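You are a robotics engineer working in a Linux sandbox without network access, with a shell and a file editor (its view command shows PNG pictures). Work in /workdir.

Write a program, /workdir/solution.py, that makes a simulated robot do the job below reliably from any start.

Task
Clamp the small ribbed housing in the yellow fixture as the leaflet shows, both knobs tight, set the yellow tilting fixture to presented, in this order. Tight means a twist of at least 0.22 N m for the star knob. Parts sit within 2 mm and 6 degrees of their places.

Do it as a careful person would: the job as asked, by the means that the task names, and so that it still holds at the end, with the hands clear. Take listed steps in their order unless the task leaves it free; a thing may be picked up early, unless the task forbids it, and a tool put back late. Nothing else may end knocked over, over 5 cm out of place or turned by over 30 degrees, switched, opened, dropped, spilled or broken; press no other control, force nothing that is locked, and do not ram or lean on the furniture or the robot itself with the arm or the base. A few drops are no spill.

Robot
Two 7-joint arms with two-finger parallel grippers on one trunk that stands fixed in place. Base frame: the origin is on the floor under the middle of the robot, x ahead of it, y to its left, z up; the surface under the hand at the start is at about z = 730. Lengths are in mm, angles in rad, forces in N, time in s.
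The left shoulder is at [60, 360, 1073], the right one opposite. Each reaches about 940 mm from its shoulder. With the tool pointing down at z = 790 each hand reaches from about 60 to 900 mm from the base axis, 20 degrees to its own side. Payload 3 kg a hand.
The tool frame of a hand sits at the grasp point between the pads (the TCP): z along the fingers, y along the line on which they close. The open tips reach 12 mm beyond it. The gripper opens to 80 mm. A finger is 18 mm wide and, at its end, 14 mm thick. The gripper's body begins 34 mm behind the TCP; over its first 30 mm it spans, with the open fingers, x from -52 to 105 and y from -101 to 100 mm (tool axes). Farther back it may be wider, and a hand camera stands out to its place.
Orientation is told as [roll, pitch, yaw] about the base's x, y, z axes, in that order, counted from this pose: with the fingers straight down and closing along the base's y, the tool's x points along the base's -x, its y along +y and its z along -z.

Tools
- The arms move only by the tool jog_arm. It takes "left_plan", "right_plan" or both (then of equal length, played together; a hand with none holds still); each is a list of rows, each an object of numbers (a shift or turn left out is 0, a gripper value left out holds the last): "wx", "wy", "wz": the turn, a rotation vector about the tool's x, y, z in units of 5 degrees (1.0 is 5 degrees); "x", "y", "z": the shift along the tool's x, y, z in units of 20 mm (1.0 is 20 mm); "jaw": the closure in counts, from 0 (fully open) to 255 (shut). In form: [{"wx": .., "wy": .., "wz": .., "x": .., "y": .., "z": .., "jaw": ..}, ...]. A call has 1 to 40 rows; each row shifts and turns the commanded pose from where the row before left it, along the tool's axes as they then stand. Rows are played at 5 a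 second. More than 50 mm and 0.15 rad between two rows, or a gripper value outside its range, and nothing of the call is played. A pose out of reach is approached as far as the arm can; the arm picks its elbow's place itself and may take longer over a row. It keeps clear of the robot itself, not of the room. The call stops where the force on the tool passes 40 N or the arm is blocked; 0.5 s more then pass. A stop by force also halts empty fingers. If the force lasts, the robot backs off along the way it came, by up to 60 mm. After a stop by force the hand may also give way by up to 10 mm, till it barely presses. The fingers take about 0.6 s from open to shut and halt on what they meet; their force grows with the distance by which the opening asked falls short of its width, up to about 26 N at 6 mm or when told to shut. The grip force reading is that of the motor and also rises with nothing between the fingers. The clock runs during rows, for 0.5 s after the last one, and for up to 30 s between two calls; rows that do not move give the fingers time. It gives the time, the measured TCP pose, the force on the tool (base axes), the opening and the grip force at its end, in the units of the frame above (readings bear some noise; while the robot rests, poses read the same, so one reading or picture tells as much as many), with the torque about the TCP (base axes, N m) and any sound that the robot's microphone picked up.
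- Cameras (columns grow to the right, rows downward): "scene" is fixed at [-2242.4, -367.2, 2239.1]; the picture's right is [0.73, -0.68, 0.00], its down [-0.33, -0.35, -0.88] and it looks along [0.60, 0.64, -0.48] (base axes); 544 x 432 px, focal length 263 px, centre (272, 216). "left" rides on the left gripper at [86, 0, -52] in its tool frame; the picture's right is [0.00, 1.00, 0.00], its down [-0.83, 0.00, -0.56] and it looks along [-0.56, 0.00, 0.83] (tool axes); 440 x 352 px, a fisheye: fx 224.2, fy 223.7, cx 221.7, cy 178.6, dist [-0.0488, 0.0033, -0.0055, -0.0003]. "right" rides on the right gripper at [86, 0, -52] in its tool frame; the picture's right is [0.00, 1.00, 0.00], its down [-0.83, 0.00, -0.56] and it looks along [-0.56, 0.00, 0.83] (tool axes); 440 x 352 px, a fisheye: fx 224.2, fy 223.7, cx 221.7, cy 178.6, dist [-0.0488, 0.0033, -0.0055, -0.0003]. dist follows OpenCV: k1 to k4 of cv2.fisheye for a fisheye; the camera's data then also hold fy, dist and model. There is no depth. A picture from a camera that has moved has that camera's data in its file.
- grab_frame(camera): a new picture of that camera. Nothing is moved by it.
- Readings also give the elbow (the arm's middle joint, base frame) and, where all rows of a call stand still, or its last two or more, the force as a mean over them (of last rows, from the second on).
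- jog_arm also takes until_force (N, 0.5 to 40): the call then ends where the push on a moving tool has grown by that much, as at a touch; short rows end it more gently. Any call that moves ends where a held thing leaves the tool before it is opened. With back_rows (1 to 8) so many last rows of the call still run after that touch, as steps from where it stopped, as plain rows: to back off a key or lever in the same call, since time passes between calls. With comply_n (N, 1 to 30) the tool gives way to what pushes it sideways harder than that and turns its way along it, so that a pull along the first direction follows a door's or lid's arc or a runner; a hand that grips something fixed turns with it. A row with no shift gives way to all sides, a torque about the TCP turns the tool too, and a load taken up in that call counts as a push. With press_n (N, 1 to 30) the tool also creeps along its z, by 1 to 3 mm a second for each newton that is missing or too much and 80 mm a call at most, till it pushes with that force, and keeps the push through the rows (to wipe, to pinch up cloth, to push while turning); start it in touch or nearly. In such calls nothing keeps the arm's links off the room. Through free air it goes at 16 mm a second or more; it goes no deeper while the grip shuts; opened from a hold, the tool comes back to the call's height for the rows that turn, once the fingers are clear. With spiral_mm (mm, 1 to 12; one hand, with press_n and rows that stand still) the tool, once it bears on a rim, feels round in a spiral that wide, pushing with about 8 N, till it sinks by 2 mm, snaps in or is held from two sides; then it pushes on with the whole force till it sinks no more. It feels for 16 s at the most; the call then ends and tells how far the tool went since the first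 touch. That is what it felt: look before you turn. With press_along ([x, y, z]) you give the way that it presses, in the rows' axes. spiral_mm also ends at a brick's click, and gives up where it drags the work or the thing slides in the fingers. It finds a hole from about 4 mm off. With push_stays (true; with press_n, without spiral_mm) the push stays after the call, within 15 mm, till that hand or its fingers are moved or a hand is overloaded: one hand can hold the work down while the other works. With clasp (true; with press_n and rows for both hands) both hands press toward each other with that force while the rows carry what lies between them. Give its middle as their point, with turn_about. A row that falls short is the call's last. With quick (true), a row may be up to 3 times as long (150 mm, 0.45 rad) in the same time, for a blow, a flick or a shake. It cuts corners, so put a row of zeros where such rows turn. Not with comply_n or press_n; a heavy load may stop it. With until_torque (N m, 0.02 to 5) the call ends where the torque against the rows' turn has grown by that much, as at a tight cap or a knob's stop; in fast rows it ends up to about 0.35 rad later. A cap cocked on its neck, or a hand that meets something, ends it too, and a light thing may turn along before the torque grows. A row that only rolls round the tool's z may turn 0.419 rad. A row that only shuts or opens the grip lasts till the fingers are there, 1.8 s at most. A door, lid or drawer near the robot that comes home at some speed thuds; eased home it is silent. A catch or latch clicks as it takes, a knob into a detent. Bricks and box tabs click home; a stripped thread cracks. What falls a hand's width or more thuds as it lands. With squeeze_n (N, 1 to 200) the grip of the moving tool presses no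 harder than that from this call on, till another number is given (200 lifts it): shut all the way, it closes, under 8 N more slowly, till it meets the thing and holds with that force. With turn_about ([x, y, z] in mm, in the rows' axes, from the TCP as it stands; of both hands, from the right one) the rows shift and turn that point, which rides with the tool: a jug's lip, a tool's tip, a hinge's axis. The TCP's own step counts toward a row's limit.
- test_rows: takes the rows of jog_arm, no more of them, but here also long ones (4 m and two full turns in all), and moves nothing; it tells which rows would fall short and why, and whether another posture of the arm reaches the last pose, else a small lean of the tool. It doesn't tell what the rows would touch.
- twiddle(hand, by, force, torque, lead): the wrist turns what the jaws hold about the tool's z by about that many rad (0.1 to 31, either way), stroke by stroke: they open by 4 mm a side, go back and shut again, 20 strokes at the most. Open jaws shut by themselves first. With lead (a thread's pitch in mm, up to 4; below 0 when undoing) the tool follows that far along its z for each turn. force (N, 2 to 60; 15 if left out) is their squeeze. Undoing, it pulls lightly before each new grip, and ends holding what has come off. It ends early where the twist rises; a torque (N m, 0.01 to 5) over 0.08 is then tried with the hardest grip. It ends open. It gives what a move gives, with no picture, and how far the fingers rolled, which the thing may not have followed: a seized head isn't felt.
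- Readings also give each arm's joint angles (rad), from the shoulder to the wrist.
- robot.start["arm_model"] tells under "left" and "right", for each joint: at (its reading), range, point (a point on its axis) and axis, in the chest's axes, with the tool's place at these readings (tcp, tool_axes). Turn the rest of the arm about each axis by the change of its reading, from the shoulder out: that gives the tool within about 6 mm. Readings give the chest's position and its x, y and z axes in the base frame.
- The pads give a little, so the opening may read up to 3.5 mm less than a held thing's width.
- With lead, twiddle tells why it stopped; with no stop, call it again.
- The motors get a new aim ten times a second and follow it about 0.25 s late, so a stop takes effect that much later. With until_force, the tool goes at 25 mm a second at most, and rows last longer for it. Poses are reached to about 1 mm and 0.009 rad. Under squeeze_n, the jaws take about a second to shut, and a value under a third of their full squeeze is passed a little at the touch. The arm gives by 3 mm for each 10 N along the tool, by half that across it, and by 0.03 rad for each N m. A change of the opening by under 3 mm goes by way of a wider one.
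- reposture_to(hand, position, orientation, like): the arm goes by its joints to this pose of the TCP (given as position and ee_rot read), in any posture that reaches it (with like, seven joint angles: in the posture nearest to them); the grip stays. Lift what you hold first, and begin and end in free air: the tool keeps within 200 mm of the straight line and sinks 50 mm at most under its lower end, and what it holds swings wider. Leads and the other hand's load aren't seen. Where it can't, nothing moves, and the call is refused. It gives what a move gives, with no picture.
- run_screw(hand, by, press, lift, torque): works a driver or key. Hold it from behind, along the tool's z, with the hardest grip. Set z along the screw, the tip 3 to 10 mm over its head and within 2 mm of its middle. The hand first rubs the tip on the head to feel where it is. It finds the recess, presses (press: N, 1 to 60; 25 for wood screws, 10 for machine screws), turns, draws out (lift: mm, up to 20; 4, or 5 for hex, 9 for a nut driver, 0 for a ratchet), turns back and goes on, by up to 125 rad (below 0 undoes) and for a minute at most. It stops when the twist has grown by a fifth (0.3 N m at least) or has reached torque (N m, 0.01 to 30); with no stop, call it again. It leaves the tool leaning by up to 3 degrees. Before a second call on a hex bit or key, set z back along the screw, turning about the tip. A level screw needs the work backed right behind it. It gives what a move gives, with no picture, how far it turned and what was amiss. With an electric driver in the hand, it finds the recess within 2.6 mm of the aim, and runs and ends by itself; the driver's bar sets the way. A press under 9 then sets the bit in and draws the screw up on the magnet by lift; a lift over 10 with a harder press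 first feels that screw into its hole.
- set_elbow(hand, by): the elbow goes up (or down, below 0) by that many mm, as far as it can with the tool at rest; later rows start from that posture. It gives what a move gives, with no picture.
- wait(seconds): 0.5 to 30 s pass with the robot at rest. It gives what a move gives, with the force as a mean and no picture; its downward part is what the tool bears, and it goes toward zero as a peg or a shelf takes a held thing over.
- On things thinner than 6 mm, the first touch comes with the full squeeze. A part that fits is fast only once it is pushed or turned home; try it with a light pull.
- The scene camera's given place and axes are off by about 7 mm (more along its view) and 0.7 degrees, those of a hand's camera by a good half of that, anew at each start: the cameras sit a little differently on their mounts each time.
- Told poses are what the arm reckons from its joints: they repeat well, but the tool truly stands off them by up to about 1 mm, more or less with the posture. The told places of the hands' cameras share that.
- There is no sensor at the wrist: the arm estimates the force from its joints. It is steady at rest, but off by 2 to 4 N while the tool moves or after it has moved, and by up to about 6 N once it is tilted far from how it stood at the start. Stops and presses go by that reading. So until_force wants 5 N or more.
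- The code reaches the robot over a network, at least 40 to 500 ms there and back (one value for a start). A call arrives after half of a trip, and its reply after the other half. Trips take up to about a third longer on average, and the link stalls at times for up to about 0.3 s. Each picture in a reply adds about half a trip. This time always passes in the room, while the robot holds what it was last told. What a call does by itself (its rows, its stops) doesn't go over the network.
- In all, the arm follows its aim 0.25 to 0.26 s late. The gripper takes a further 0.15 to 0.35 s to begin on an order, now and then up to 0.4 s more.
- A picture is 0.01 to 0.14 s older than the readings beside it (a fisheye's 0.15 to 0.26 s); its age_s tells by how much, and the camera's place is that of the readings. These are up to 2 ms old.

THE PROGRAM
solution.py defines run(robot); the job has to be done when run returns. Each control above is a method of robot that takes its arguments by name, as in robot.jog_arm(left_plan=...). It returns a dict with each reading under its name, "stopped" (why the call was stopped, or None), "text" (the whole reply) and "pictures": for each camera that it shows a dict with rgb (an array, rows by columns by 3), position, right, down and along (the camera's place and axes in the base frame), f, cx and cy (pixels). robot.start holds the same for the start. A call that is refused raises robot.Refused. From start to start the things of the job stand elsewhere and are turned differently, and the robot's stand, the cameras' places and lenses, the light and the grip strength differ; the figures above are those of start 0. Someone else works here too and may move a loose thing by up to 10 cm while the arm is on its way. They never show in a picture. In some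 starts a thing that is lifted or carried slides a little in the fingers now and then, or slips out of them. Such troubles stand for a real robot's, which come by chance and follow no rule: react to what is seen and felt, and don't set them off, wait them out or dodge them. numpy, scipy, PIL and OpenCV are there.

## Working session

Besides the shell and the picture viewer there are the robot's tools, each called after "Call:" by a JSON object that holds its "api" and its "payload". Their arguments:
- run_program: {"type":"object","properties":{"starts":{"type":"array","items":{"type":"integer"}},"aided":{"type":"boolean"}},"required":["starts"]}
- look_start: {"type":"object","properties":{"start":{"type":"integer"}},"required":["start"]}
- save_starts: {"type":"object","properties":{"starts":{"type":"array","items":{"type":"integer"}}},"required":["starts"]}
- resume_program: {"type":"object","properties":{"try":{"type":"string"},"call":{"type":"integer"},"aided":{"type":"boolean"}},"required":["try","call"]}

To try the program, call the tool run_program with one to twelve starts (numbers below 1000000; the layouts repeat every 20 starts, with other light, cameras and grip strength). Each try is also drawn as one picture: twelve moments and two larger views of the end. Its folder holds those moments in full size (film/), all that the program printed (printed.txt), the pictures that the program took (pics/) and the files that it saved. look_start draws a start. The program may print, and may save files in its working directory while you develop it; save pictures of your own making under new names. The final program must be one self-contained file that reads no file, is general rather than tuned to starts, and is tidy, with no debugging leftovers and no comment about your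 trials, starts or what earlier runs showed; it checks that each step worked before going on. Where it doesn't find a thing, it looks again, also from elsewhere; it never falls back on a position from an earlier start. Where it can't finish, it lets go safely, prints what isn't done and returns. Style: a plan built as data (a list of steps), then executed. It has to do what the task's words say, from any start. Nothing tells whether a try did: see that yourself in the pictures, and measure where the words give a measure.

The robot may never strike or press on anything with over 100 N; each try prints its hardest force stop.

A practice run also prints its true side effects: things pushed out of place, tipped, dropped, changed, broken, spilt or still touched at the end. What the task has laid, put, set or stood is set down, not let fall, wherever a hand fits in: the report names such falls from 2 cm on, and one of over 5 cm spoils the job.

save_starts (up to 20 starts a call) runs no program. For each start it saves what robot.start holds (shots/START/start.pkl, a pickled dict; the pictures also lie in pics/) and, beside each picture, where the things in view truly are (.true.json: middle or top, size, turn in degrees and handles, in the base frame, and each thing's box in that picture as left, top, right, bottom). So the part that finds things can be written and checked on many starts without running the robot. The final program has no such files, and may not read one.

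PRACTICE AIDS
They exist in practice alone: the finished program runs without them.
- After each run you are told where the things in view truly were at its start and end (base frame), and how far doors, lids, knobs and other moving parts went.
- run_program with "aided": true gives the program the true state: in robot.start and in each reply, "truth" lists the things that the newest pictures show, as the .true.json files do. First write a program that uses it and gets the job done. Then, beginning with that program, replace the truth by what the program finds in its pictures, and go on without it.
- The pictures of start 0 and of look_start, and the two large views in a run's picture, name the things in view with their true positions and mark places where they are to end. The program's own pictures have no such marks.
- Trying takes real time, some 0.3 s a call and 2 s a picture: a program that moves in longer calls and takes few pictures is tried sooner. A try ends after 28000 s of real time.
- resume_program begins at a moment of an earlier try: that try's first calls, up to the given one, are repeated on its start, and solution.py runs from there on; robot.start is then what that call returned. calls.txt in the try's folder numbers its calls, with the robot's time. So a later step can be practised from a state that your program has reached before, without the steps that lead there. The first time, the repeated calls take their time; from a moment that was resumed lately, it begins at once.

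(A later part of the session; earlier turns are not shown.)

```bash
cd /workdir/dev; ls -la . src; cat mk.sh; cat src/10_base.py src/20_models.py
```

```text
.:
total 14508
drwxr-xr-x 3 agent agent    4096 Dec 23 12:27 .
drwxr-xr-x 8 agent agent    4096 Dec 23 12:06 ..
-rw-r--r-- 1 agent agent 1395011 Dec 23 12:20 a.png
-rw-r--r-- 1 agent agent 1300501 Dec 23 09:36 b.png
-rw-r--r-- 1 agent agent    3156 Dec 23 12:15 ba.py
-rw-r--r-- 1 agent agent 2796818 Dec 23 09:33 c.png
-rw-r--r-- 1 agent agent    1065 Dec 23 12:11 c1.py
-rw-r--r-- 1 agent agent    2485 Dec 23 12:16 dv.py
-rw-r--r-- 1 agent agent     627 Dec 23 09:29 e1.py
-rw-r--r-- 1 agent agent    1646 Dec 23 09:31 e2.py
-rw-r--r-- 1 agent agent     848 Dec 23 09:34 e3.py
-rw-r--r-- 1 agent agent    1957 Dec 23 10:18 e4.py
-rw-r--r-- 1 agent agent     854 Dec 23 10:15 e5.py
-rw-r--r-- 1 agent agent     965 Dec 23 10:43 e6.py
-rw-r--r-- 1 agent agent     968 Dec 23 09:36 g1.py
-rw-r--r-- 1 agent agent    1431 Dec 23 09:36 g2.py
-rw-r--r-- 1 agent agent     249 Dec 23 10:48 g3.py
-rw-r--r-- 1 agent agent    2508 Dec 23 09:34 geo.py
-rw-r--r-- 1 agent agent 2354798 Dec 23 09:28 grp0.png
-rw-r--r-- 1 agent agent 2329725 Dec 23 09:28 grp1.png
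-rw-r--r-- 1 agent agent 2248665 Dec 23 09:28 grp2.png
-rw-r--r-- 1 agent agent 2256931 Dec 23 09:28 grp3.png
-rw-r--r-- 1 agent agent     395 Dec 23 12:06 hooks.py
-rw-r--r-- 1 agent agent   25375 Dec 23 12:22 layouts.pkl
-rw-r--r-- 1 agent agent     907 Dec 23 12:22 layouts.py
-rw-r--r-- 1 agent agent    3619 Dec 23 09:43 lib.py
-rwxr-xr-x 1 agent agent     101 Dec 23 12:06 mk.sh
-rw-r--r-- 1 agent agent     322 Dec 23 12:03 mods.py
-rw-r--r-- 1 agent agent     176 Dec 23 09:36 off6L.npy
-rw-r--r-- 1 agent agent     728 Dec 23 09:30 show.py
drwxr-xr-x 2 agent agent    4096 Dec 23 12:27 src
-rw-r--r-- 1 agent agent    1634 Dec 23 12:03 t1.py
-rw-r--r-- 1 agent agent     582 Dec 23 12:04 t2.py
-rw-r--r-- 1 agent agent    1033 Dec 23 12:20 t3.py
-rw-r--r-- 1 agent agent     822 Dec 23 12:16 t4.py
-rw-r--r-- 1 agent agent     331 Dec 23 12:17 t5.py
-rw-r--r-- 1 agent agent     469 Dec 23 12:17 t6.py
-rw-r--r-- 1 agent agent     886 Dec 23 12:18 t7.py
-rw-r--r-- 1 agent agent    1103 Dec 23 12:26 t8.py
-rw-r--r-- 1 agent agent    1309 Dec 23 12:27 t9.py

src:
total 64
drwxr-xr-x 2 agent agent 4096 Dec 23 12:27 .
drwxr-xr-x 3 agent agent 4096 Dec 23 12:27 ..
-rw-r--r-- 1 agent agent 6268 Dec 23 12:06 10_base.py
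-rw-r--r-- 1 agent agent 4430 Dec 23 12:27 20_models.py
-rw-r--r-- 1 agent agent 3871 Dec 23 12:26 25_parts.py
-rw-r--r-- 1 agent agent 6539 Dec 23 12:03 30_view.py
-rw-r--r-- 1 agent agent 7369 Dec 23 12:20 40_find.py
-rw-r--r-- 1 agent agent 8546 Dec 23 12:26 50_arm.py
-rw-r--r-- 1 agent agent 5179 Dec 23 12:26 60_grasp.py
#!/bin/bash
cd /workdir/dev; cat src/*.py "$@" > ../solution.py; python -m py_compile ../solution.py
"""Clamp the ribbed housing in the yellow tilting fixture, then tilt it to "presented".

The job is the list PLAN at the end of this file. Lengths are in mm and angles in
degrees; a pose is a 4x4 matrix in the base frame unless it is said otherwise.
"""
import itertools
import math
from collections import namedtuple

import cv2
import numpy as np
from scipy.spatial.transform import Rotation

TABLE = 730.0
LOOSE_HEIGHT = 48.0
UP = np.array([0.0, 0.0, 1.0])


class Trouble(Exception):
    """Something did not go as planned; the text says what."""


# ---------------------------------------------------------------- geometry

def frame(at=(0, 0, 0), turn=(0, 0, 0)):
    """A pose from a position and a rotation vector."""
    pose = np.eye(4)
    pose[:3, :3] = Rotation.from_rotvec(np.asarray(turn, float), degrees=True).as_matrix()
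    pose[:3, 3] = at
    return pose


def flat(x, y, z, yaw=0.0):
    return frame((x, y, z), (0, 0, yaw))


def nudge(six):
    return frame(six[:3], six[3:6])


def inverse(pose):
    return np.linalg.inv(pose)


def apply(pose, points):
    return np.asarray(points, float) @ pose[:3, :3].T + pose[:3, 3]


def shifted(pose, by):
    return frame(by) @ pose


def raised(pose, height):
    return shifted(pose, height * UP)


def turn_of(pose):
    return Rotation.from_matrix(pose[:3, :3]).as_rotvec(degrees=True)


def yaw_of(pose):
    return math.degrees(math.atan2(pose[1, 0] - pose[0, 1], pose[0, 0] + pose[1, 1]))


def lean_of(pose):
    return math.degrees(math.acos(np.clip(pose[2, 2], -1, 1)))


def apart(a, b):
    """The distance and the angle between two poses."""
    step = inverse(a) @ b
    return np.linalg.norm(step[:3, 3]), np.linalg.norm(turn_of(step))


def wrapped(angle, period=360.0):
    return (angle + period / 2) % period - period / 2


def unit(vectors):
    vectors = np.asarray(vectors, float)
    return vectors / np.maximum(np.linalg.norm(vectors, axis=-1, keepdims=True), 1e-9)


class Box:
    """A solid box, given by its extents in a frame; its upright edges may be rounded."""

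    def __init__(self, x, y, z, corner=0.0, pose=np.eye(4)):
        self.extents, self.corner, self.pose = (x, y, z), corner, pose
        low, high = np.sort(np.array([x, y, z], float)).T
        self.half = (high - low) / 2
        self.middle = pose @ frame((low + high) / 2)
        self.into = inverse(self.middle)

    def at(self, pose):
        return Box(*self.extents, self.corner, pose @ self.pose)

    def distance(self, points):
        out = np.abs(apply(self.into, points)) - self.half
        x, y = out[..., 0] + self.corner, out[..., 1] + self.corner
        side = np.hypot(np.maximum(x, 0), np.maximum(y, 0)) + np.minimum(np.maximum(x, y), 0)
        side, top = side - self.corner, out[..., 2]
        return (np.hypot(np.maximum(side, 0), np.maximum(top, 0))
                + np.minimum(np.maximum(side, top), 0))

    def hides(self, eye, points, grown=0.0):
        """Which points the box hides from the eye."""
        start = apply(self.into, eye)
        ray = apply(self.into, points) - start + 1e-9
        half = self.half + grown
        a, b = (-half - start) / ray, (half - start) / ray
        enter, leave = np.minimum(a, b).max(-1), np.maximum(a, b).min(-1)
        return (enter < leave) & (enter < 1) & (leave > 0)

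    def balls(self, radius):
        """Rows (x, y, z, radius) of balls that fill the box."""
        radius = min(radius, self.half.min())
        axes = [np.linspace(-room, room, 1 + math.ceil(room / (0.7 * radius)))
                for room in self.half - radius]
        centres = apply(self.middle, list(itertools.product(*axes)))
        return np.c_[centres, np.full(len(centres), radius)]


def post(x, y, radius, z):
    return Box((x - radius, x + radius), (y - radius, y + radius), z, radius)


def placed(boxes, pose):
    return [box.at(pose) for box in boxes]


def circle(x, y, radius):
    """A closed outline, counter-clockwise; reversed, an outline stands for a hole."""
    angle = np.linspace(0, 2 * np.pi, 48, endpoint=False)
    return np.c_[x + radius * np.cos(angle), y + radius * np.sin(angle)]


def oblong(x, y, corner=0.01):
    ring = circle(0, 0, corner)
    quarters = [np.roll(ring, -12 * i, 0)[:13] for i in range(4)]
    xs, ys = (x[1] - corner, x[0] + corner), (y[1] - corner, y[0] + corner)
    centres = [(xs[0], ys[0]), (xs[1], ys[0]), (xs[1], ys[1]), (xs[0], ys[1])]
    return np.vstack([quarter + centre for quarter, centre in zip(quarters, centres)])


def mirrored(upper):
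    """A closed outline from its half with y > 0, listed from +x to -x."""
    upper = np.asarray(upper, float)
    return np.vstack([upper, upper[::-1] * [1, -1]])


class Edges:
    """Points on the rims of a model, with what is needed to find them in a picture.

    `cap` and `wall` are the normals of the two faces that meet in a rim. `tint` is the colour
    that the inside of an outline has more of than its outside; zero stands for any change.
    """

    def __init__(self, table):
        self.table = table
        self.points, self.along, self.cap, self.wall, self.tint = np.split(table, 5, axis=1)

    def __add__(self, other):
        return Edges(np.vstack([self.table, other.table]))

    def __getitem__(self, which):
        return Edges(self.table[which])

    def __len__(self):
        return len(self.table)


def rim(outline, z, cap=1, tint=(0, 0, 0), printed=False, spacing=2.0):
    """Edges along an outline: the top (cap 1) or bottom (cap -1) of a wall, or a printed line."""
    ring = np.vstack([outline, outline[:1]])
    run = np.r_[0, np.cumsum(np.linalg.norm(np.diff(ring, axis=0), axis=1))]
    count = max(12, round(run[-1] / spacing))
    where = (np.arange(count) + 0.5) * run[-1] / count

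    def at(lengths):
        xy = [np.interp(lengths % run[-1], run, column) for column in ring.T]
        return np.c_[xy[0], xy[1], np.full(count, z)]

    along = unit(at(where + 0.6) - at(where - 0.6))
    wall = np.cross(along, UP) * (not printed)
    return Edges(np.c_[at(where), along, np.tile(cap * UP, (count, 1)), wall,
                       np.tile(tint, (count, 1))])


def prism(outline, bottom, top, **look):
    return rim(outline, top, 1, **look) + rim(outline, bottom, -1, **look)


# ---------------------------------------------------------------- the hand

POINTING_DOWN = frame(turn=(0, 180, 0))
CAMERA = frame((86.3, 0, -52.5), (0, -34.25, 0)) @ frame(turn=(0, 0, 90))
IMAGE_CIRCLE = 230.0
FAINT = 0.035
FULLY_OPEN = 80.0


def fingers(width):
    """The two fingers in the tool's frame."""
    inner = width / 2
    return [box for side in (1, -1) for box in (
        Box((-9, 9), (side * inner, side * (inner + 14)), (-6, 12)),
        Box((-10, 10), (side * (inner + 3), side * (inner + 22)), (-20, -6)),
        Box((-11, 11), (side * (inner + 3), side * (inner + 27)), (-36, -20)))]


def palm():
    return [Box((-17, 17), (-102, 102), (-66, -34)), Box((-32, 32), (-102, 102), (-100, -60))]


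def body_balls():
    """Balls that fill the hand without its fingers, and the wrist."""
    block = Box((-52, -20), (-16, 16), (-77, -43))
    camera = [Box((72, 107), (-16, 16), (-82, -37)), Box((20, 90), (-12, 12), (-100, -60))]
    wrist = [(0, 0, -135, 47), (-42, 42, -130, 29), (0, 0, -175, 49), (0, 0, -215, 52)]
    return np.vstack([box.balls(16) for box in palm() + [block] + camera] + [wrist])


BODY_BALLS = body_balls()


def hand_balls(width, load=()):
    return np.vstack([BODY_BALLS] + [box.balls(7) for box in fingers(width)]
                     + [box.balls(11) for box in load])


# ---------------------------------------------------------------- the fixture
# Its frame lies on the table under the middle of the tilting axis; y runs along that axis.

YELLOW = np.array([0.6, 0.4, -1.0])
WHITE = np.array([1.0, 1.0, 1.0]) / 3
PLATE_TOP, PAD_TOP, PIN_TOP, HEEL_TOP, STUD_TOP = 56.0, 60.0, 75.0, 104.0, 128.0
STUD_Y = 80.0
LEVER = frame((0, -153, 68))
LEVER_REST, LEVER_TRAVEL, LEVER_GRIP = 20.0, 40.0, 106.0


def lever(angle):
    """The lever's frame, z along its rod, when the plate is tilted by this angle."""
    return LEVER @ frame(turn=(0, LEVER_REST - angle, 0))


def both_sides(make):
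    return [box for side in (1, -1) for box in make(side)]


PLATE = Box((-52, 52), (-120, 120), (46, PLATE_TOP))
ON_PLATE = [post(0, 30, 5.5, (PAD_TOP, PIN_TOP)), post(0, -27, 8.5, (PAD_TOP, PIN_TOP)),
            Box((41, 55), (-23, 23), (PLATE_TOP, 72))] + both_sides(lambda side: [
                post(0, side * STUD_Y, 4.5, (PLATE_TOP, STUD_TOP)),
                Box((-18, 18), (side * 98, side * 120.5), (PLATE_TOP, 112)),
                Box((26, 56), (side * 52, side * 86), (PLATE_TOP, 78))])
STAND = [Box((-89, 65), (-166, 166), (0, 10)), Box((-16, 16), (-166, -133), (52, 84))] + both_sides(
    lambda side: [Box((-46, 46), (side * 122, side * 135), (9, 45)),
                  Box((-28, 28), (side * 122, side * 135), (45, 91))])
LEVER_PARTS = [post(0, 0, 6, (0, 72)), post(0, 0, 11, (71, 122))]


def fixture_edges():
    bare = dict(tint=-YELLOW, spacing=2.0)
    edges = prism(oblong((-52, 52), (-120, 120)), 46.8, PLATE_TOP, tint=YELLOW, spacing=3.0)
    edges = edges[(edges.points[:, 0] < 50) | (np.abs(edges.points[:, 1]) > 88)]
    for x, y, radius in ((0, 30, 11.9), (0, -27, 14.9), (19, 0, 3.5), (-19, 0, 3.5)):
        edges += prism(circle(x, y, radius), PLATE_TOP - 0.3, PAD_TOP + 1, **bare)
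    for x, y in itertools.product((38, -38), (110, -110)):
        edges += rim(circle(x, y, 3.9), PLATE_TOP + 0.7, printed=True, **bare)
    edges += rim(oblong((-47.8, -39.7), (-19.5, 19.5)), PLATE_TOP + 0.2, printed=True, **bare)
    return edges + rim(oblong((-84.2, -63.4), (-155.6, 155.6)), 10.4, printed=True, tint=WHITE, spacing=5.0)


FIXTURE_EDGES = fixture_edges()
FIXTURE_BLOCKERS = ([Box((-51, 51), (-119, 119), (48, PLATE_TOP - 1))] + ON_PLATE + STAND[1:]
                    + placed(LEVER_PARTS, lever(0)))


def fixture_boxes(pose):
    return placed([PLATE] + ON_PLATE + STAND + placed(LEVER_PARTS, lever(0)), pose)


# ---------------------------------------------------------------- the leaflets
# A leaflet stands as a tent; its frame lies under the middle of the foot of its printed face.

LEAFLET_HALF_WIDTH, LEAFLET_SLOPE = 210.0, 282.0
LEAFLET_FACE = frame(turn=(0, -70, 0))
LEAFLET_BACK = frame((188, 0, 0), (0, -110, 0))
LEAFLET_SIDES = (-LEAFLET_HALF_WIDTH, LEAFLET_HALF_WIDTH)
LEAFLET_EDGES = rim(oblong((0, LEAFLET_SLOPE), LEAFLET_SIDES), 0, printed=True, tint=WHITE, spacing=8.0)
LEAFLET = [Box((0, LEAFLET_SLOPE), LEAFLET_SIDES, (-3, 3), pose=LEAFLET_FACE),
           Box((0, LEAFLET_SLOPE), LEAFLET_SIDES, (-3, 3), pose=LEAFLET_BACK)]
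```

```bash
cd /workdir/dev; cat src/25_parts.py src/30_view.py src/40_find.py
```

```text
# ---------------------------------------------------------------- the loose parts
# A part's frame lies in the middle of its underside, with x along its length.

Kind = namedtuple("Kind", "name height edges walls boxes period grip_height grips")
# A grip that is not `square` serves only to bring a part out of a tight place.
Grip = namedtuple("Grip", "x yaw width square")
Thing = namedtuple("Thing", "kind pose")


def merged(*outlines, without=()):
    """The outline round several shapes, with some others cut away."""
    canvas = np.zeros((1400, 1400), np.uint8)
    for value, shapes in ((1, outlines), (0, without)):
        for shape in shapes:
            cv2.fillPoly(canvas, [np.round(shape * 10 + 700).astype(np.int32)], value)
    contour = max(cv2.findContours(canvas, cv2.RETR_EXTERNAL, cv2.CHAIN_APPROX_NONE)[0], key=len)
    return (contour[::-4, 0] - 700) / 10


def hull(*outlines):
    return cv2.convexHull(np.vstack(outlines).astype(np.float32))[:, 0].astype(float)


def housing():
    """Open side up; +x is the end with the big bore."""
    holes = [(x, side * y) for x, y in ((-14, 22.5), (40, 21.5)) for side in (1, -1)]
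    bosses = [circle(x, y, 5.8) for x, y in holes]
    tabs = mirrored([(61, 11.7), (50, 13.6), (-50, 13.6), (-61, 11.7)])
    outside = merged(hull(circle(-30, 0, 25), circle(27, 0, 28.3)), tabs)
    inside = merged(hull(circle(-30, 0, 19), circle(27, 0, 22.5)), without=bosses)
    edges = rim(outside, 44) + rim(inside[::-1], 44)
    for x, y in holes:
        edges += rim(circle(x, y, 2.3)[::-1], 44)
    for x, bore, boss in ((27, 9, 16), (-30, 6, 13)):
        edges += rim(circle(x, 0, bore)[::-1], 11) + rim(circle(x, 0, boss), 11)
    walls = both_sides(lambda side: [Box((-45, 45), (side * 20, side * 26), (11, 43)),
                                     Box((side * 47, side * 58), (-22, 22), (11, 43))])
    boxes = [Box((-55, 55), (-28, 28), (0, 44), 24), Box((-61, 61), (-13, 13), (30, 44))]
    grips = [Grip(0, 0, 55, True), Grip(0, 180, 55, True)]
    grips += [Grip(x, yaw, 12, False) for x in (55, -55) for yaw in (90, 270)]
    return Kind("housing", 44, edges, walls, boxes, 360, 33, grips)


def strap():
    edges = prism(oblong((-29, 29), (-11, 11), 4), 0, 10, spacing=1.5) + rim(circle(0, 0, 4.8)[::-1], 10)
    grips = []
    for yaw in range(0, 360, 15):
        along, across, _ = apply(flat(0, 0, 0, -yaw), edges.points).T
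        grips.append(Grip(0, yaw, 2 * across[np.abs(along) < 10].max(), yaw % 180 == 0))
    return Kind("strap", 10, edges, [], [Box((-29, 29), (-11, 11), (0, 10), 4)], 180, 9, grips)


def knob():
    lobes = [circle(12 * math.cos(a), 12 * math.sin(a), 6) for a in np.radians(range(30, 360, 60))]
    star = merged(circle(0, 0, 14.5), *lobes)
    edges = prism(star, 9.5, 21, spacing=1.2) + rim(circle(0, 0, 4.5)[::-1], 21, spacing=1.0)
    grips = [Grip(0, yaw, 34, yaw % 60 == 0) for yaw in range(0, 360, 15)]
    return Kind("knob", 21, edges, [Box((-10, 10), (-10, 10), (10, 20.5))], [post(0, 0, 17.5, (0, 21))], 60, 17, grips)


HOUSING, STRAP, KNOB = housing(), strap(), knob()
STOCK = ((HOUSING, 1), (STRAP, 2), (KNOB, 2))

# A seat is a part's place in the fixture's frame. `turns` are the yaws that the part may have
# there; `lead` is how far above it the part first meets its pin or stud.
Seat = namedtuple("Seat", "kind place turns lead")
KNOB_TIGHT, KNOB_STARTED, THREAD_PITCH = HEEL_TOP + STRAP.height, STUD_TOP - 7, 1.25
LEFT, RIGHT = 1, -1
ON_PINS = Seat(HOUSING, (0, 0, PAD_TOP), (-90,), PIN_TOP - PAD_TOP)


def strap_seat(side):
    return Seat(STRAP, (0, side * STUD_Y, HEEL_TOP), (-90, 90), STUD_TOP - HEEL_TOP)


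def knob_seat(side):
    return Seat(KNOB, (0, side * STUD_Y, KNOB_STARTED), range(0, 360, 15), STUD_TOP - KNOB_STARTED)


def boxes_of(things):
    return [box for thing in things for box in placed(thing.kind.boxes, thing.pose)]


# ---------------------------------------------------------------- pictures

class View:
    """One picture of a hand's fisheye camera."""

    def __init__(self, picture, arm, width):
        self.arm, self.width = arm, width
        self.focal = np.array([picture["f"], picture["fy"]], float)
        self.centre = np.array([picture["cx"], picture["cy"]], float) - 0.5
        self.distortion = np.r_[np.asarray(picture["dist"], float)[::-1], 1.0]
        axes = np.array([picture["right"], picture["down"], picture["along"]], float).T
        self.told = frame(picture["position"], Rotation.from_matrix(axes).as_rotvec(degrees=True))
        self.tool = self.told @ inverse(CAMERA)
        self.hand = placed(palm() + fingers(width), self.tool)
        rgb = cv2.GaussianBlur(np.asarray(picture["rgb"], np.float32), (0, 0), 0.7)
        self.size = np.array(rgb.shape[1::-1])
        table_grey = np.median(rgb[40:200:4, 90:350:4].reshape(-1, 3), axis=0)
        self.rgb = rgb / max(table_grey.mean(), 20.0)

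    @property
    def camera(self):
        return self.told @ self.arm.mount

    def pixels(self, local):
        """Where points given in the camera's axes appear."""
        off_axis = np.hypot(local[..., 0], local[..., 1]) + 1e-9
        angle = np.minimum(np.arctan2(off_axis, local[..., 2]), 1.3)
        bent = angle * np.polyval(self.distortion, angle ** 2)
        return local[..., :2] * (bent / off_axis)[..., None] * self.focal + self.centre

    def project(self, points):
        return self.pixels(apply(inverse(self.camera), points))

    def shows(self, points, blockers=(), border=4):
        """Which points are in the picture and hidden by neither the hand nor a blocker."""
        pixels = self.project(points)
        seen = np.all((pixels > border) & (pixels < self.size - 1 - border), axis=-1)
        seen &= np.linalg.norm(pixels - self.centre, axis=-1) < IMAGE_CIRCLE - border
        eye = self.camera[:3, 3]
        for box in itertools.chain(self.hand, blockers):
            seen[seen] = ~box.hides(eye, points[seen])
        return seen

    def colours(self, pixels):
        pixels = pixels.astype(np.float32)
        return cv2.remap(self.rgb, pixels[..., 0], pixels[..., 1], cv2.INTER_LINEAR,
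                         borderMode=cv2.BORDER_REPLICATE)

    def facing(self, edges, pose, blockers=()):
        """Those edges of a model at a pose that this picture can show."""
        toward = unit(apply(inverse(pose), self.camera[:3, 3]) - edges.points)
        cap, wall = (np.sum(normal * toward, axis=1) > 0 for normal in (edges.cap, edges.wall))
        edges = edges[np.where(edges.tint.any(axis=1), cap ^ wall, cap | wall)]
        return edges[self.shows(apply(pose, edges.points), blockers)]

    def trace(self, edges, to_camera):
        """The edges' pixels and their unit normals in the picture, which point inward."""
        here = self.pixels(apply(to_camera, edges.points))
        along = unit(self.pixels(apply(to_camera, edges.points + 0.3 * edges.along)) - here)
        return here, along[:, ::-1] * [1, -1]

    def contrast(self, edges, here, inward, offsets):
        """How sharply the colour changes across each edge, at these offsets from it."""
        line = here[:, None] + offsets[:, None] * inward[:, None]
        across, along = 0.75 * inward[:, None], inward[:, None, ::-1] * [1, -1]
        ahead, behind = (sum(self.colours(line + sign * across + k * along) for k in (-1, 0, 1)) / 3
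                         for sign in (1, -1))
        change = (ahead - behind) / np.sqrt((ahead + behind).mean(-1, keepdims=True) / 2 + 0.05)
        tinted = np.maximum(np.sum(change * edges.tint[:, None], axis=-1), 0)
        plain = np.sqrt(np.mean(change ** 2, axis=-1))
        return np.where(edges.tint.any(axis=1)[:, None], tinted, plain)

    def find(self, edges, to_camera, reach):
        """For each edge the nearby pixel that matches best, its normal, and a weight."""
        here, inward = self.trace(edges, to_camera)
        offsets = np.arange(-reach - 0.5, reach + 0.6, 0.5)
        strength = self.contrast(edges, here, inward, offsets)
        before, at, after = strength[:, :-2], strength[:, 1:-1], strength[:, 2:]
        merit = np.where((at > before) & (at >= after), at / (at + 4 * FAINT), 0)
        merit = merit * np.exp(-(offsets[1:-1] / reach) ** 2)
        best = np.arange(len(edges)), merit.argmax(axis=1)
        bend = np.maximum(2 * at[best] - before[best] - after[best], 1e-9)
        offset = offsets[1:-1][best[1]] + np.clip((after - before)[best] / bend / 4, -0.3, 0.3)
        weight = (merit[best] > 0) * at[best] ** 2 / (at[best] ** 2 + FAINT ** 2)
        return here + offset[:, None] * inward, inward, weight


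Fit = namedtuple("Fit", "values support count")


def fit_edges(sights, to_camera, spread, reaches=(6, 4, 3, 2, 2), start=None):
    """Adjust parameters till a model's edges lie on those in the pictures.

    `sights` pairs views with the edges that they show; `to_camera(values, view)` gives the
    model's pose in a view's camera; `spread` tells how far each value may be from zero.
    The result's support is the share of the edges that were found where they belong.
    """
    spread = np.asarray(spread, float)
    values = np.zeros(len(spread)) if start is None else np.array(start, float)
    sights = [(view, edges) for view, edges in sights if len(edges)]
    if not sights:
        return Fit(values, 0.0, 0)
    for reach in reaches:
        found = [view.find(edges, to_camera(values, view), reach) for view, edges in sights]
        target, inward, weight = (np.concatenate(column) for column in zip(*found))

        def misses(trial):
            pixels = [view.pixels(apply(to_camera(trial, view), edges.points))
                      for view, edges in sights]
            return np.sum((np.concatenate(pixels) - target) * inward, axis=1)

        miss = misses(values)
        slope = np.stack([(misses(values + step) - miss) / 0.02
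                          for step in 0.02 * np.eye(len(values))], axis=1)
        change = np.zeros(len(values))
        for _ in range(6):
            trust = weight / (1 + ((miss + slope @ change) / (0.25 * reach)) ** 2) ** 2
            change = -np.linalg.solve(slope.T * trust @ slope + np.diag(spread ** -2.0),
                                      slope.T * trust @ miss + values / spread ** 2)
        values = values + change
    support = np.mean(weight * np.exp(-(misses(values) / 0.8) ** 2))
    return Fit(values, support, len(weight))


# ---------------------------------------------------------------- finding things

class Chart:
    """A level grid on which several pictures are redrawn as if seen from straight above."""

    def __init__(self, x, y, cell):
        self.cell = cell
        self.xs, self.ys = np.arange(*x, cell), np.arange(*y, cell)

    def points(self, z):
        return np.stack(np.broadcast_arrays(self.xs[:, None], self.ys, z), axis=-1)

    def blend(self, views, z, feature, blockers=()):
        """The mean of a feature of the pictures at a height; nearer views count more."""
        points, total, weights = self.points(z), 0.0, 0.0
        for view in views:
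            seen = cv2.erode(view.shows(points, blockers).astype(np.uint8), np.ones((3, 3)))
            ray = view.camera[:3, 3] - points
            weight = seen * (ray[..., 2] / np.sum(ray ** 2, axis=-1)) ** 4
            total = total + weight[..., None] * feature(view.colours(view.project(points)))
            weights = weights + weight
        return (total / np.maximum(weights, 1e-30)[..., None]).astype(np.float32), weights > 0

    def peaks(self, field, stencil, yaws, count, spacing):
        """The best places (score, x, y, yaw) of a stencil, given by yaw as points and weights."""
        scores = []
        for yaw in yaws:
            points, weights = stencil(yaw)
            cells = np.round(points[:, :2] / self.cell).astype(int)
            reach = np.abs(cells).max(axis=0)
            kernel = np.zeros((*(2 * reach + 1), field.shape[2]), np.float32)
            np.add.at(kernel, tuple((cells + reach).T), weights)
            scores.append(sum(cv2.filter2D(field[..., c], -1, kernel[..., c],
                                           borderType=cv2.BORDER_CONSTANT)
                              for c in range(field.shape[2])))
        best, which = np.max(scores, axis=0), np.argmax(scores, axis=0)
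        found = []
        for _ in range(count):
            i, j = np.unravel_index(best.argmax(), best.shape)
            found.append((best[i, j], self.xs[i], self.ys[j], yaws[which[i, j]]))
            best[np.hypot(self.xs[:, None] - self.xs[i], self.ys - self.ys[j]) < spacing] = -np.inf
        return found


def patches(*areas):
    """A stencil from rectangles (x, y, weight); each adds its mean times its weight."""
    grids = [Chart(x, y, 1.5).points(0).reshape(-1, 3) for x, y, _ in areas]
    weights = np.concatenate([np.full(len(grid), area[2] / len(grid))
                              for grid, area in zip(grids, areas)])
    return lambda yaw: (apply(flat(0, 0, 0, yaw), np.vstack(grids)), weights[:, None])


def yellowness(colours):
    share = (colours @ YELLOW) / (colours.mean(axis=-1) + 0.1)
    return np.clip((share[..., None] - 0.2) / 0.25, 0, 1)


def brightness(colours):
    return np.log(colours[..., :1] + 0.05)


def spot_fixture(views):
    """The fixture's rough pose, from its yellow plate, or None."""
    chart = Chart((200, 1000), (-700, 700), 4.0)
    field, _ = chart.blend(views, TABLE + PLATE_TOP, yellowness)
    plate = patches(((-52, 52), (-120, 120), 1), ((-76, -56), (-120, 120), -0.5),
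                    ((56, 76), (-120, 120), -0.25), ((-50, -25), (124, 144), -0.125),
                    ((-50, -25), (-144, -124), -0.125))
    score, x, y, yaw = chart.peaks(field, plate, np.arange(-45, 46, 3), 1, 0)[0]
    return flat(x, y, TABLE, yaw) if score > 0.4 else None


def fit_cameras(views, fixture):
    """How one arm's camera sits on its mount, and where the fixture is, from views of it."""
    mount, pose = np.eye(4), fixture
    for _ in range(2):
        blockers = placed(FIXTURE_BLOCKERS, pose)
        sights = [(view, view.facing(FIXTURE_EDGES, pose, blockers)) for view in views]
        start = np.r_[mount[:3, 3], turn_of(mount), np.zeros(4)]
        level = flat(*pose[:2, 3], TABLE, yaw_of(pose))
        fit = fit_edges(sights, lambda v, view: inverse(view.told @ nudge(v)) @ level @ flat(*v[6:]),
                        (4, 4, 4, 0.5, 0.5, 0.5, 10, 10, 0.5, 3), (12, 9, 6, 4, 3, 2, 2), start)
        mount, pose = nudge(fit.values), level @ flat(*fit.values[6:])
    return mount, pose, fit.support


def fit_on_table(views, edges, pose, blockers, spread, reaches, within=np.eye(4)):
    """Shift and turn a thing on the table till it fits the pictures. Returns pose and fit."""
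    def moved(values):
        return flat(*(pose[:3, 3] + [*values[:2], 0]), values[2]) @ frame(turn=turn_of(pose))

    sights = [(view, view.facing(edges, pose @ within, blockers)) for view in views]
    fit = fit_edges(sights, lambda values, view: inverse(view.camera) @ moved(values) @ within,
                    spread, reaches)
    return moved(fit.values), fit


def spot_leaflets(views, fixture):
    """The poses of the leaflets, from the feet of their bright faces."""
    chart = Chart((450, 1120), (-1000, 700), 4.0)
    blockers = fixture_boxes(fixture)
    field, seen = chart.blend(views, TABLE, brightness, blockers)
    table = np.median(field[seen & (np.linalg.norm(chart.points(TABLE) - fixture[:3, 3], axis=-1) < 280)])
    field = np.clip((field - table - 0.15) / 0.12, -1, 1) * seen[..., None]
    width = LEAFLET_HALF_WIDTH
    foot = patches(((2, 24), (-width, width), 0.25), ((24, 120), (-width, width), 0.25),
                   ((-24, -2), (-width, width), -0.4),
                   ((2, 24), (width, width + 50), -0.05), ((2, 24), (-width - 50, -width), -0.05))
    found = []
    for score, x, y, yaw in chart.peaks(field, foot, np.arange(-30, 31, 2), 3, 1.8 * width):
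        pose, fit = fit_on_table(views, LEAFLET_EDGES, flat(x, y, TABLE, yaw), blockers, (10, 20, 2),
                                 (12, 9, 6, 4, 3), LEAFLET_FACE)
        if score > 0.58:
            found.append(pose)
    return found


def edge_directions(colours):
    """For each cell, the direction of its edge as a doubled angle; shorter for a faint edge."""
    smooth = cv2.GaussianBlur(np.sqrt(np.maximum(colours, 0)), (0, 0), 0.6)
    dx, dy = np.gradient(smooth, axis=(0, 1))
    xx, yy, xy = (dx * dx).mean(-1), (dy * dy).mean(-1), (dx * dy).mean(-1)
    return np.stack([xx - yy, 2 * xy], axis=-1) / (xx + yy + 0.015 ** 2)[..., None]


def outline_stencil(edges):
    def stencil(yaw):
        turn = flat(0, 0, 0, yaw)
        along = apply(turn, edges.along)
        weights = np.c_[along[:, 1] ** 2 - along[:, 0] ** 2, -2 * along[:, 0] * along[:, 1]]
        return apply(turn, edges.points), weights / len(edges)
    return stencil


def spot_parts(views, kind, chart, blockers, count):
    """Places where the outline of a kind's top shows: (pose, score, fit), the best first."""
    field, _ = chart.blend(views, TABLE + kind.height, edge_directions, blockers)
    top = kind.edges[kind.edges.points[:, 2] == kind.height]
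    found = []
    for score, x, y, yaw in chart.peaks(field, outline_stencil(top), np.arange(0, kind.period, 6), count, 25):
        pose = flat(x, y, TABLE, yaw)
        nearest = sorted(views, key=lambda view: (not view.shows(pose[None, :3, 3], blockers)[0],
                                                  np.linalg.norm(view.camera[:3, 3] - pose[:3, 3])))
        pose, fit = fit_on_table(nearest[:3], kind.edges, pose, blockers + placed(kind.walls, pose),
                                 (2, 2, 4), (3, 2, 2))
        found.append((pose, score, fit))
    return found
```

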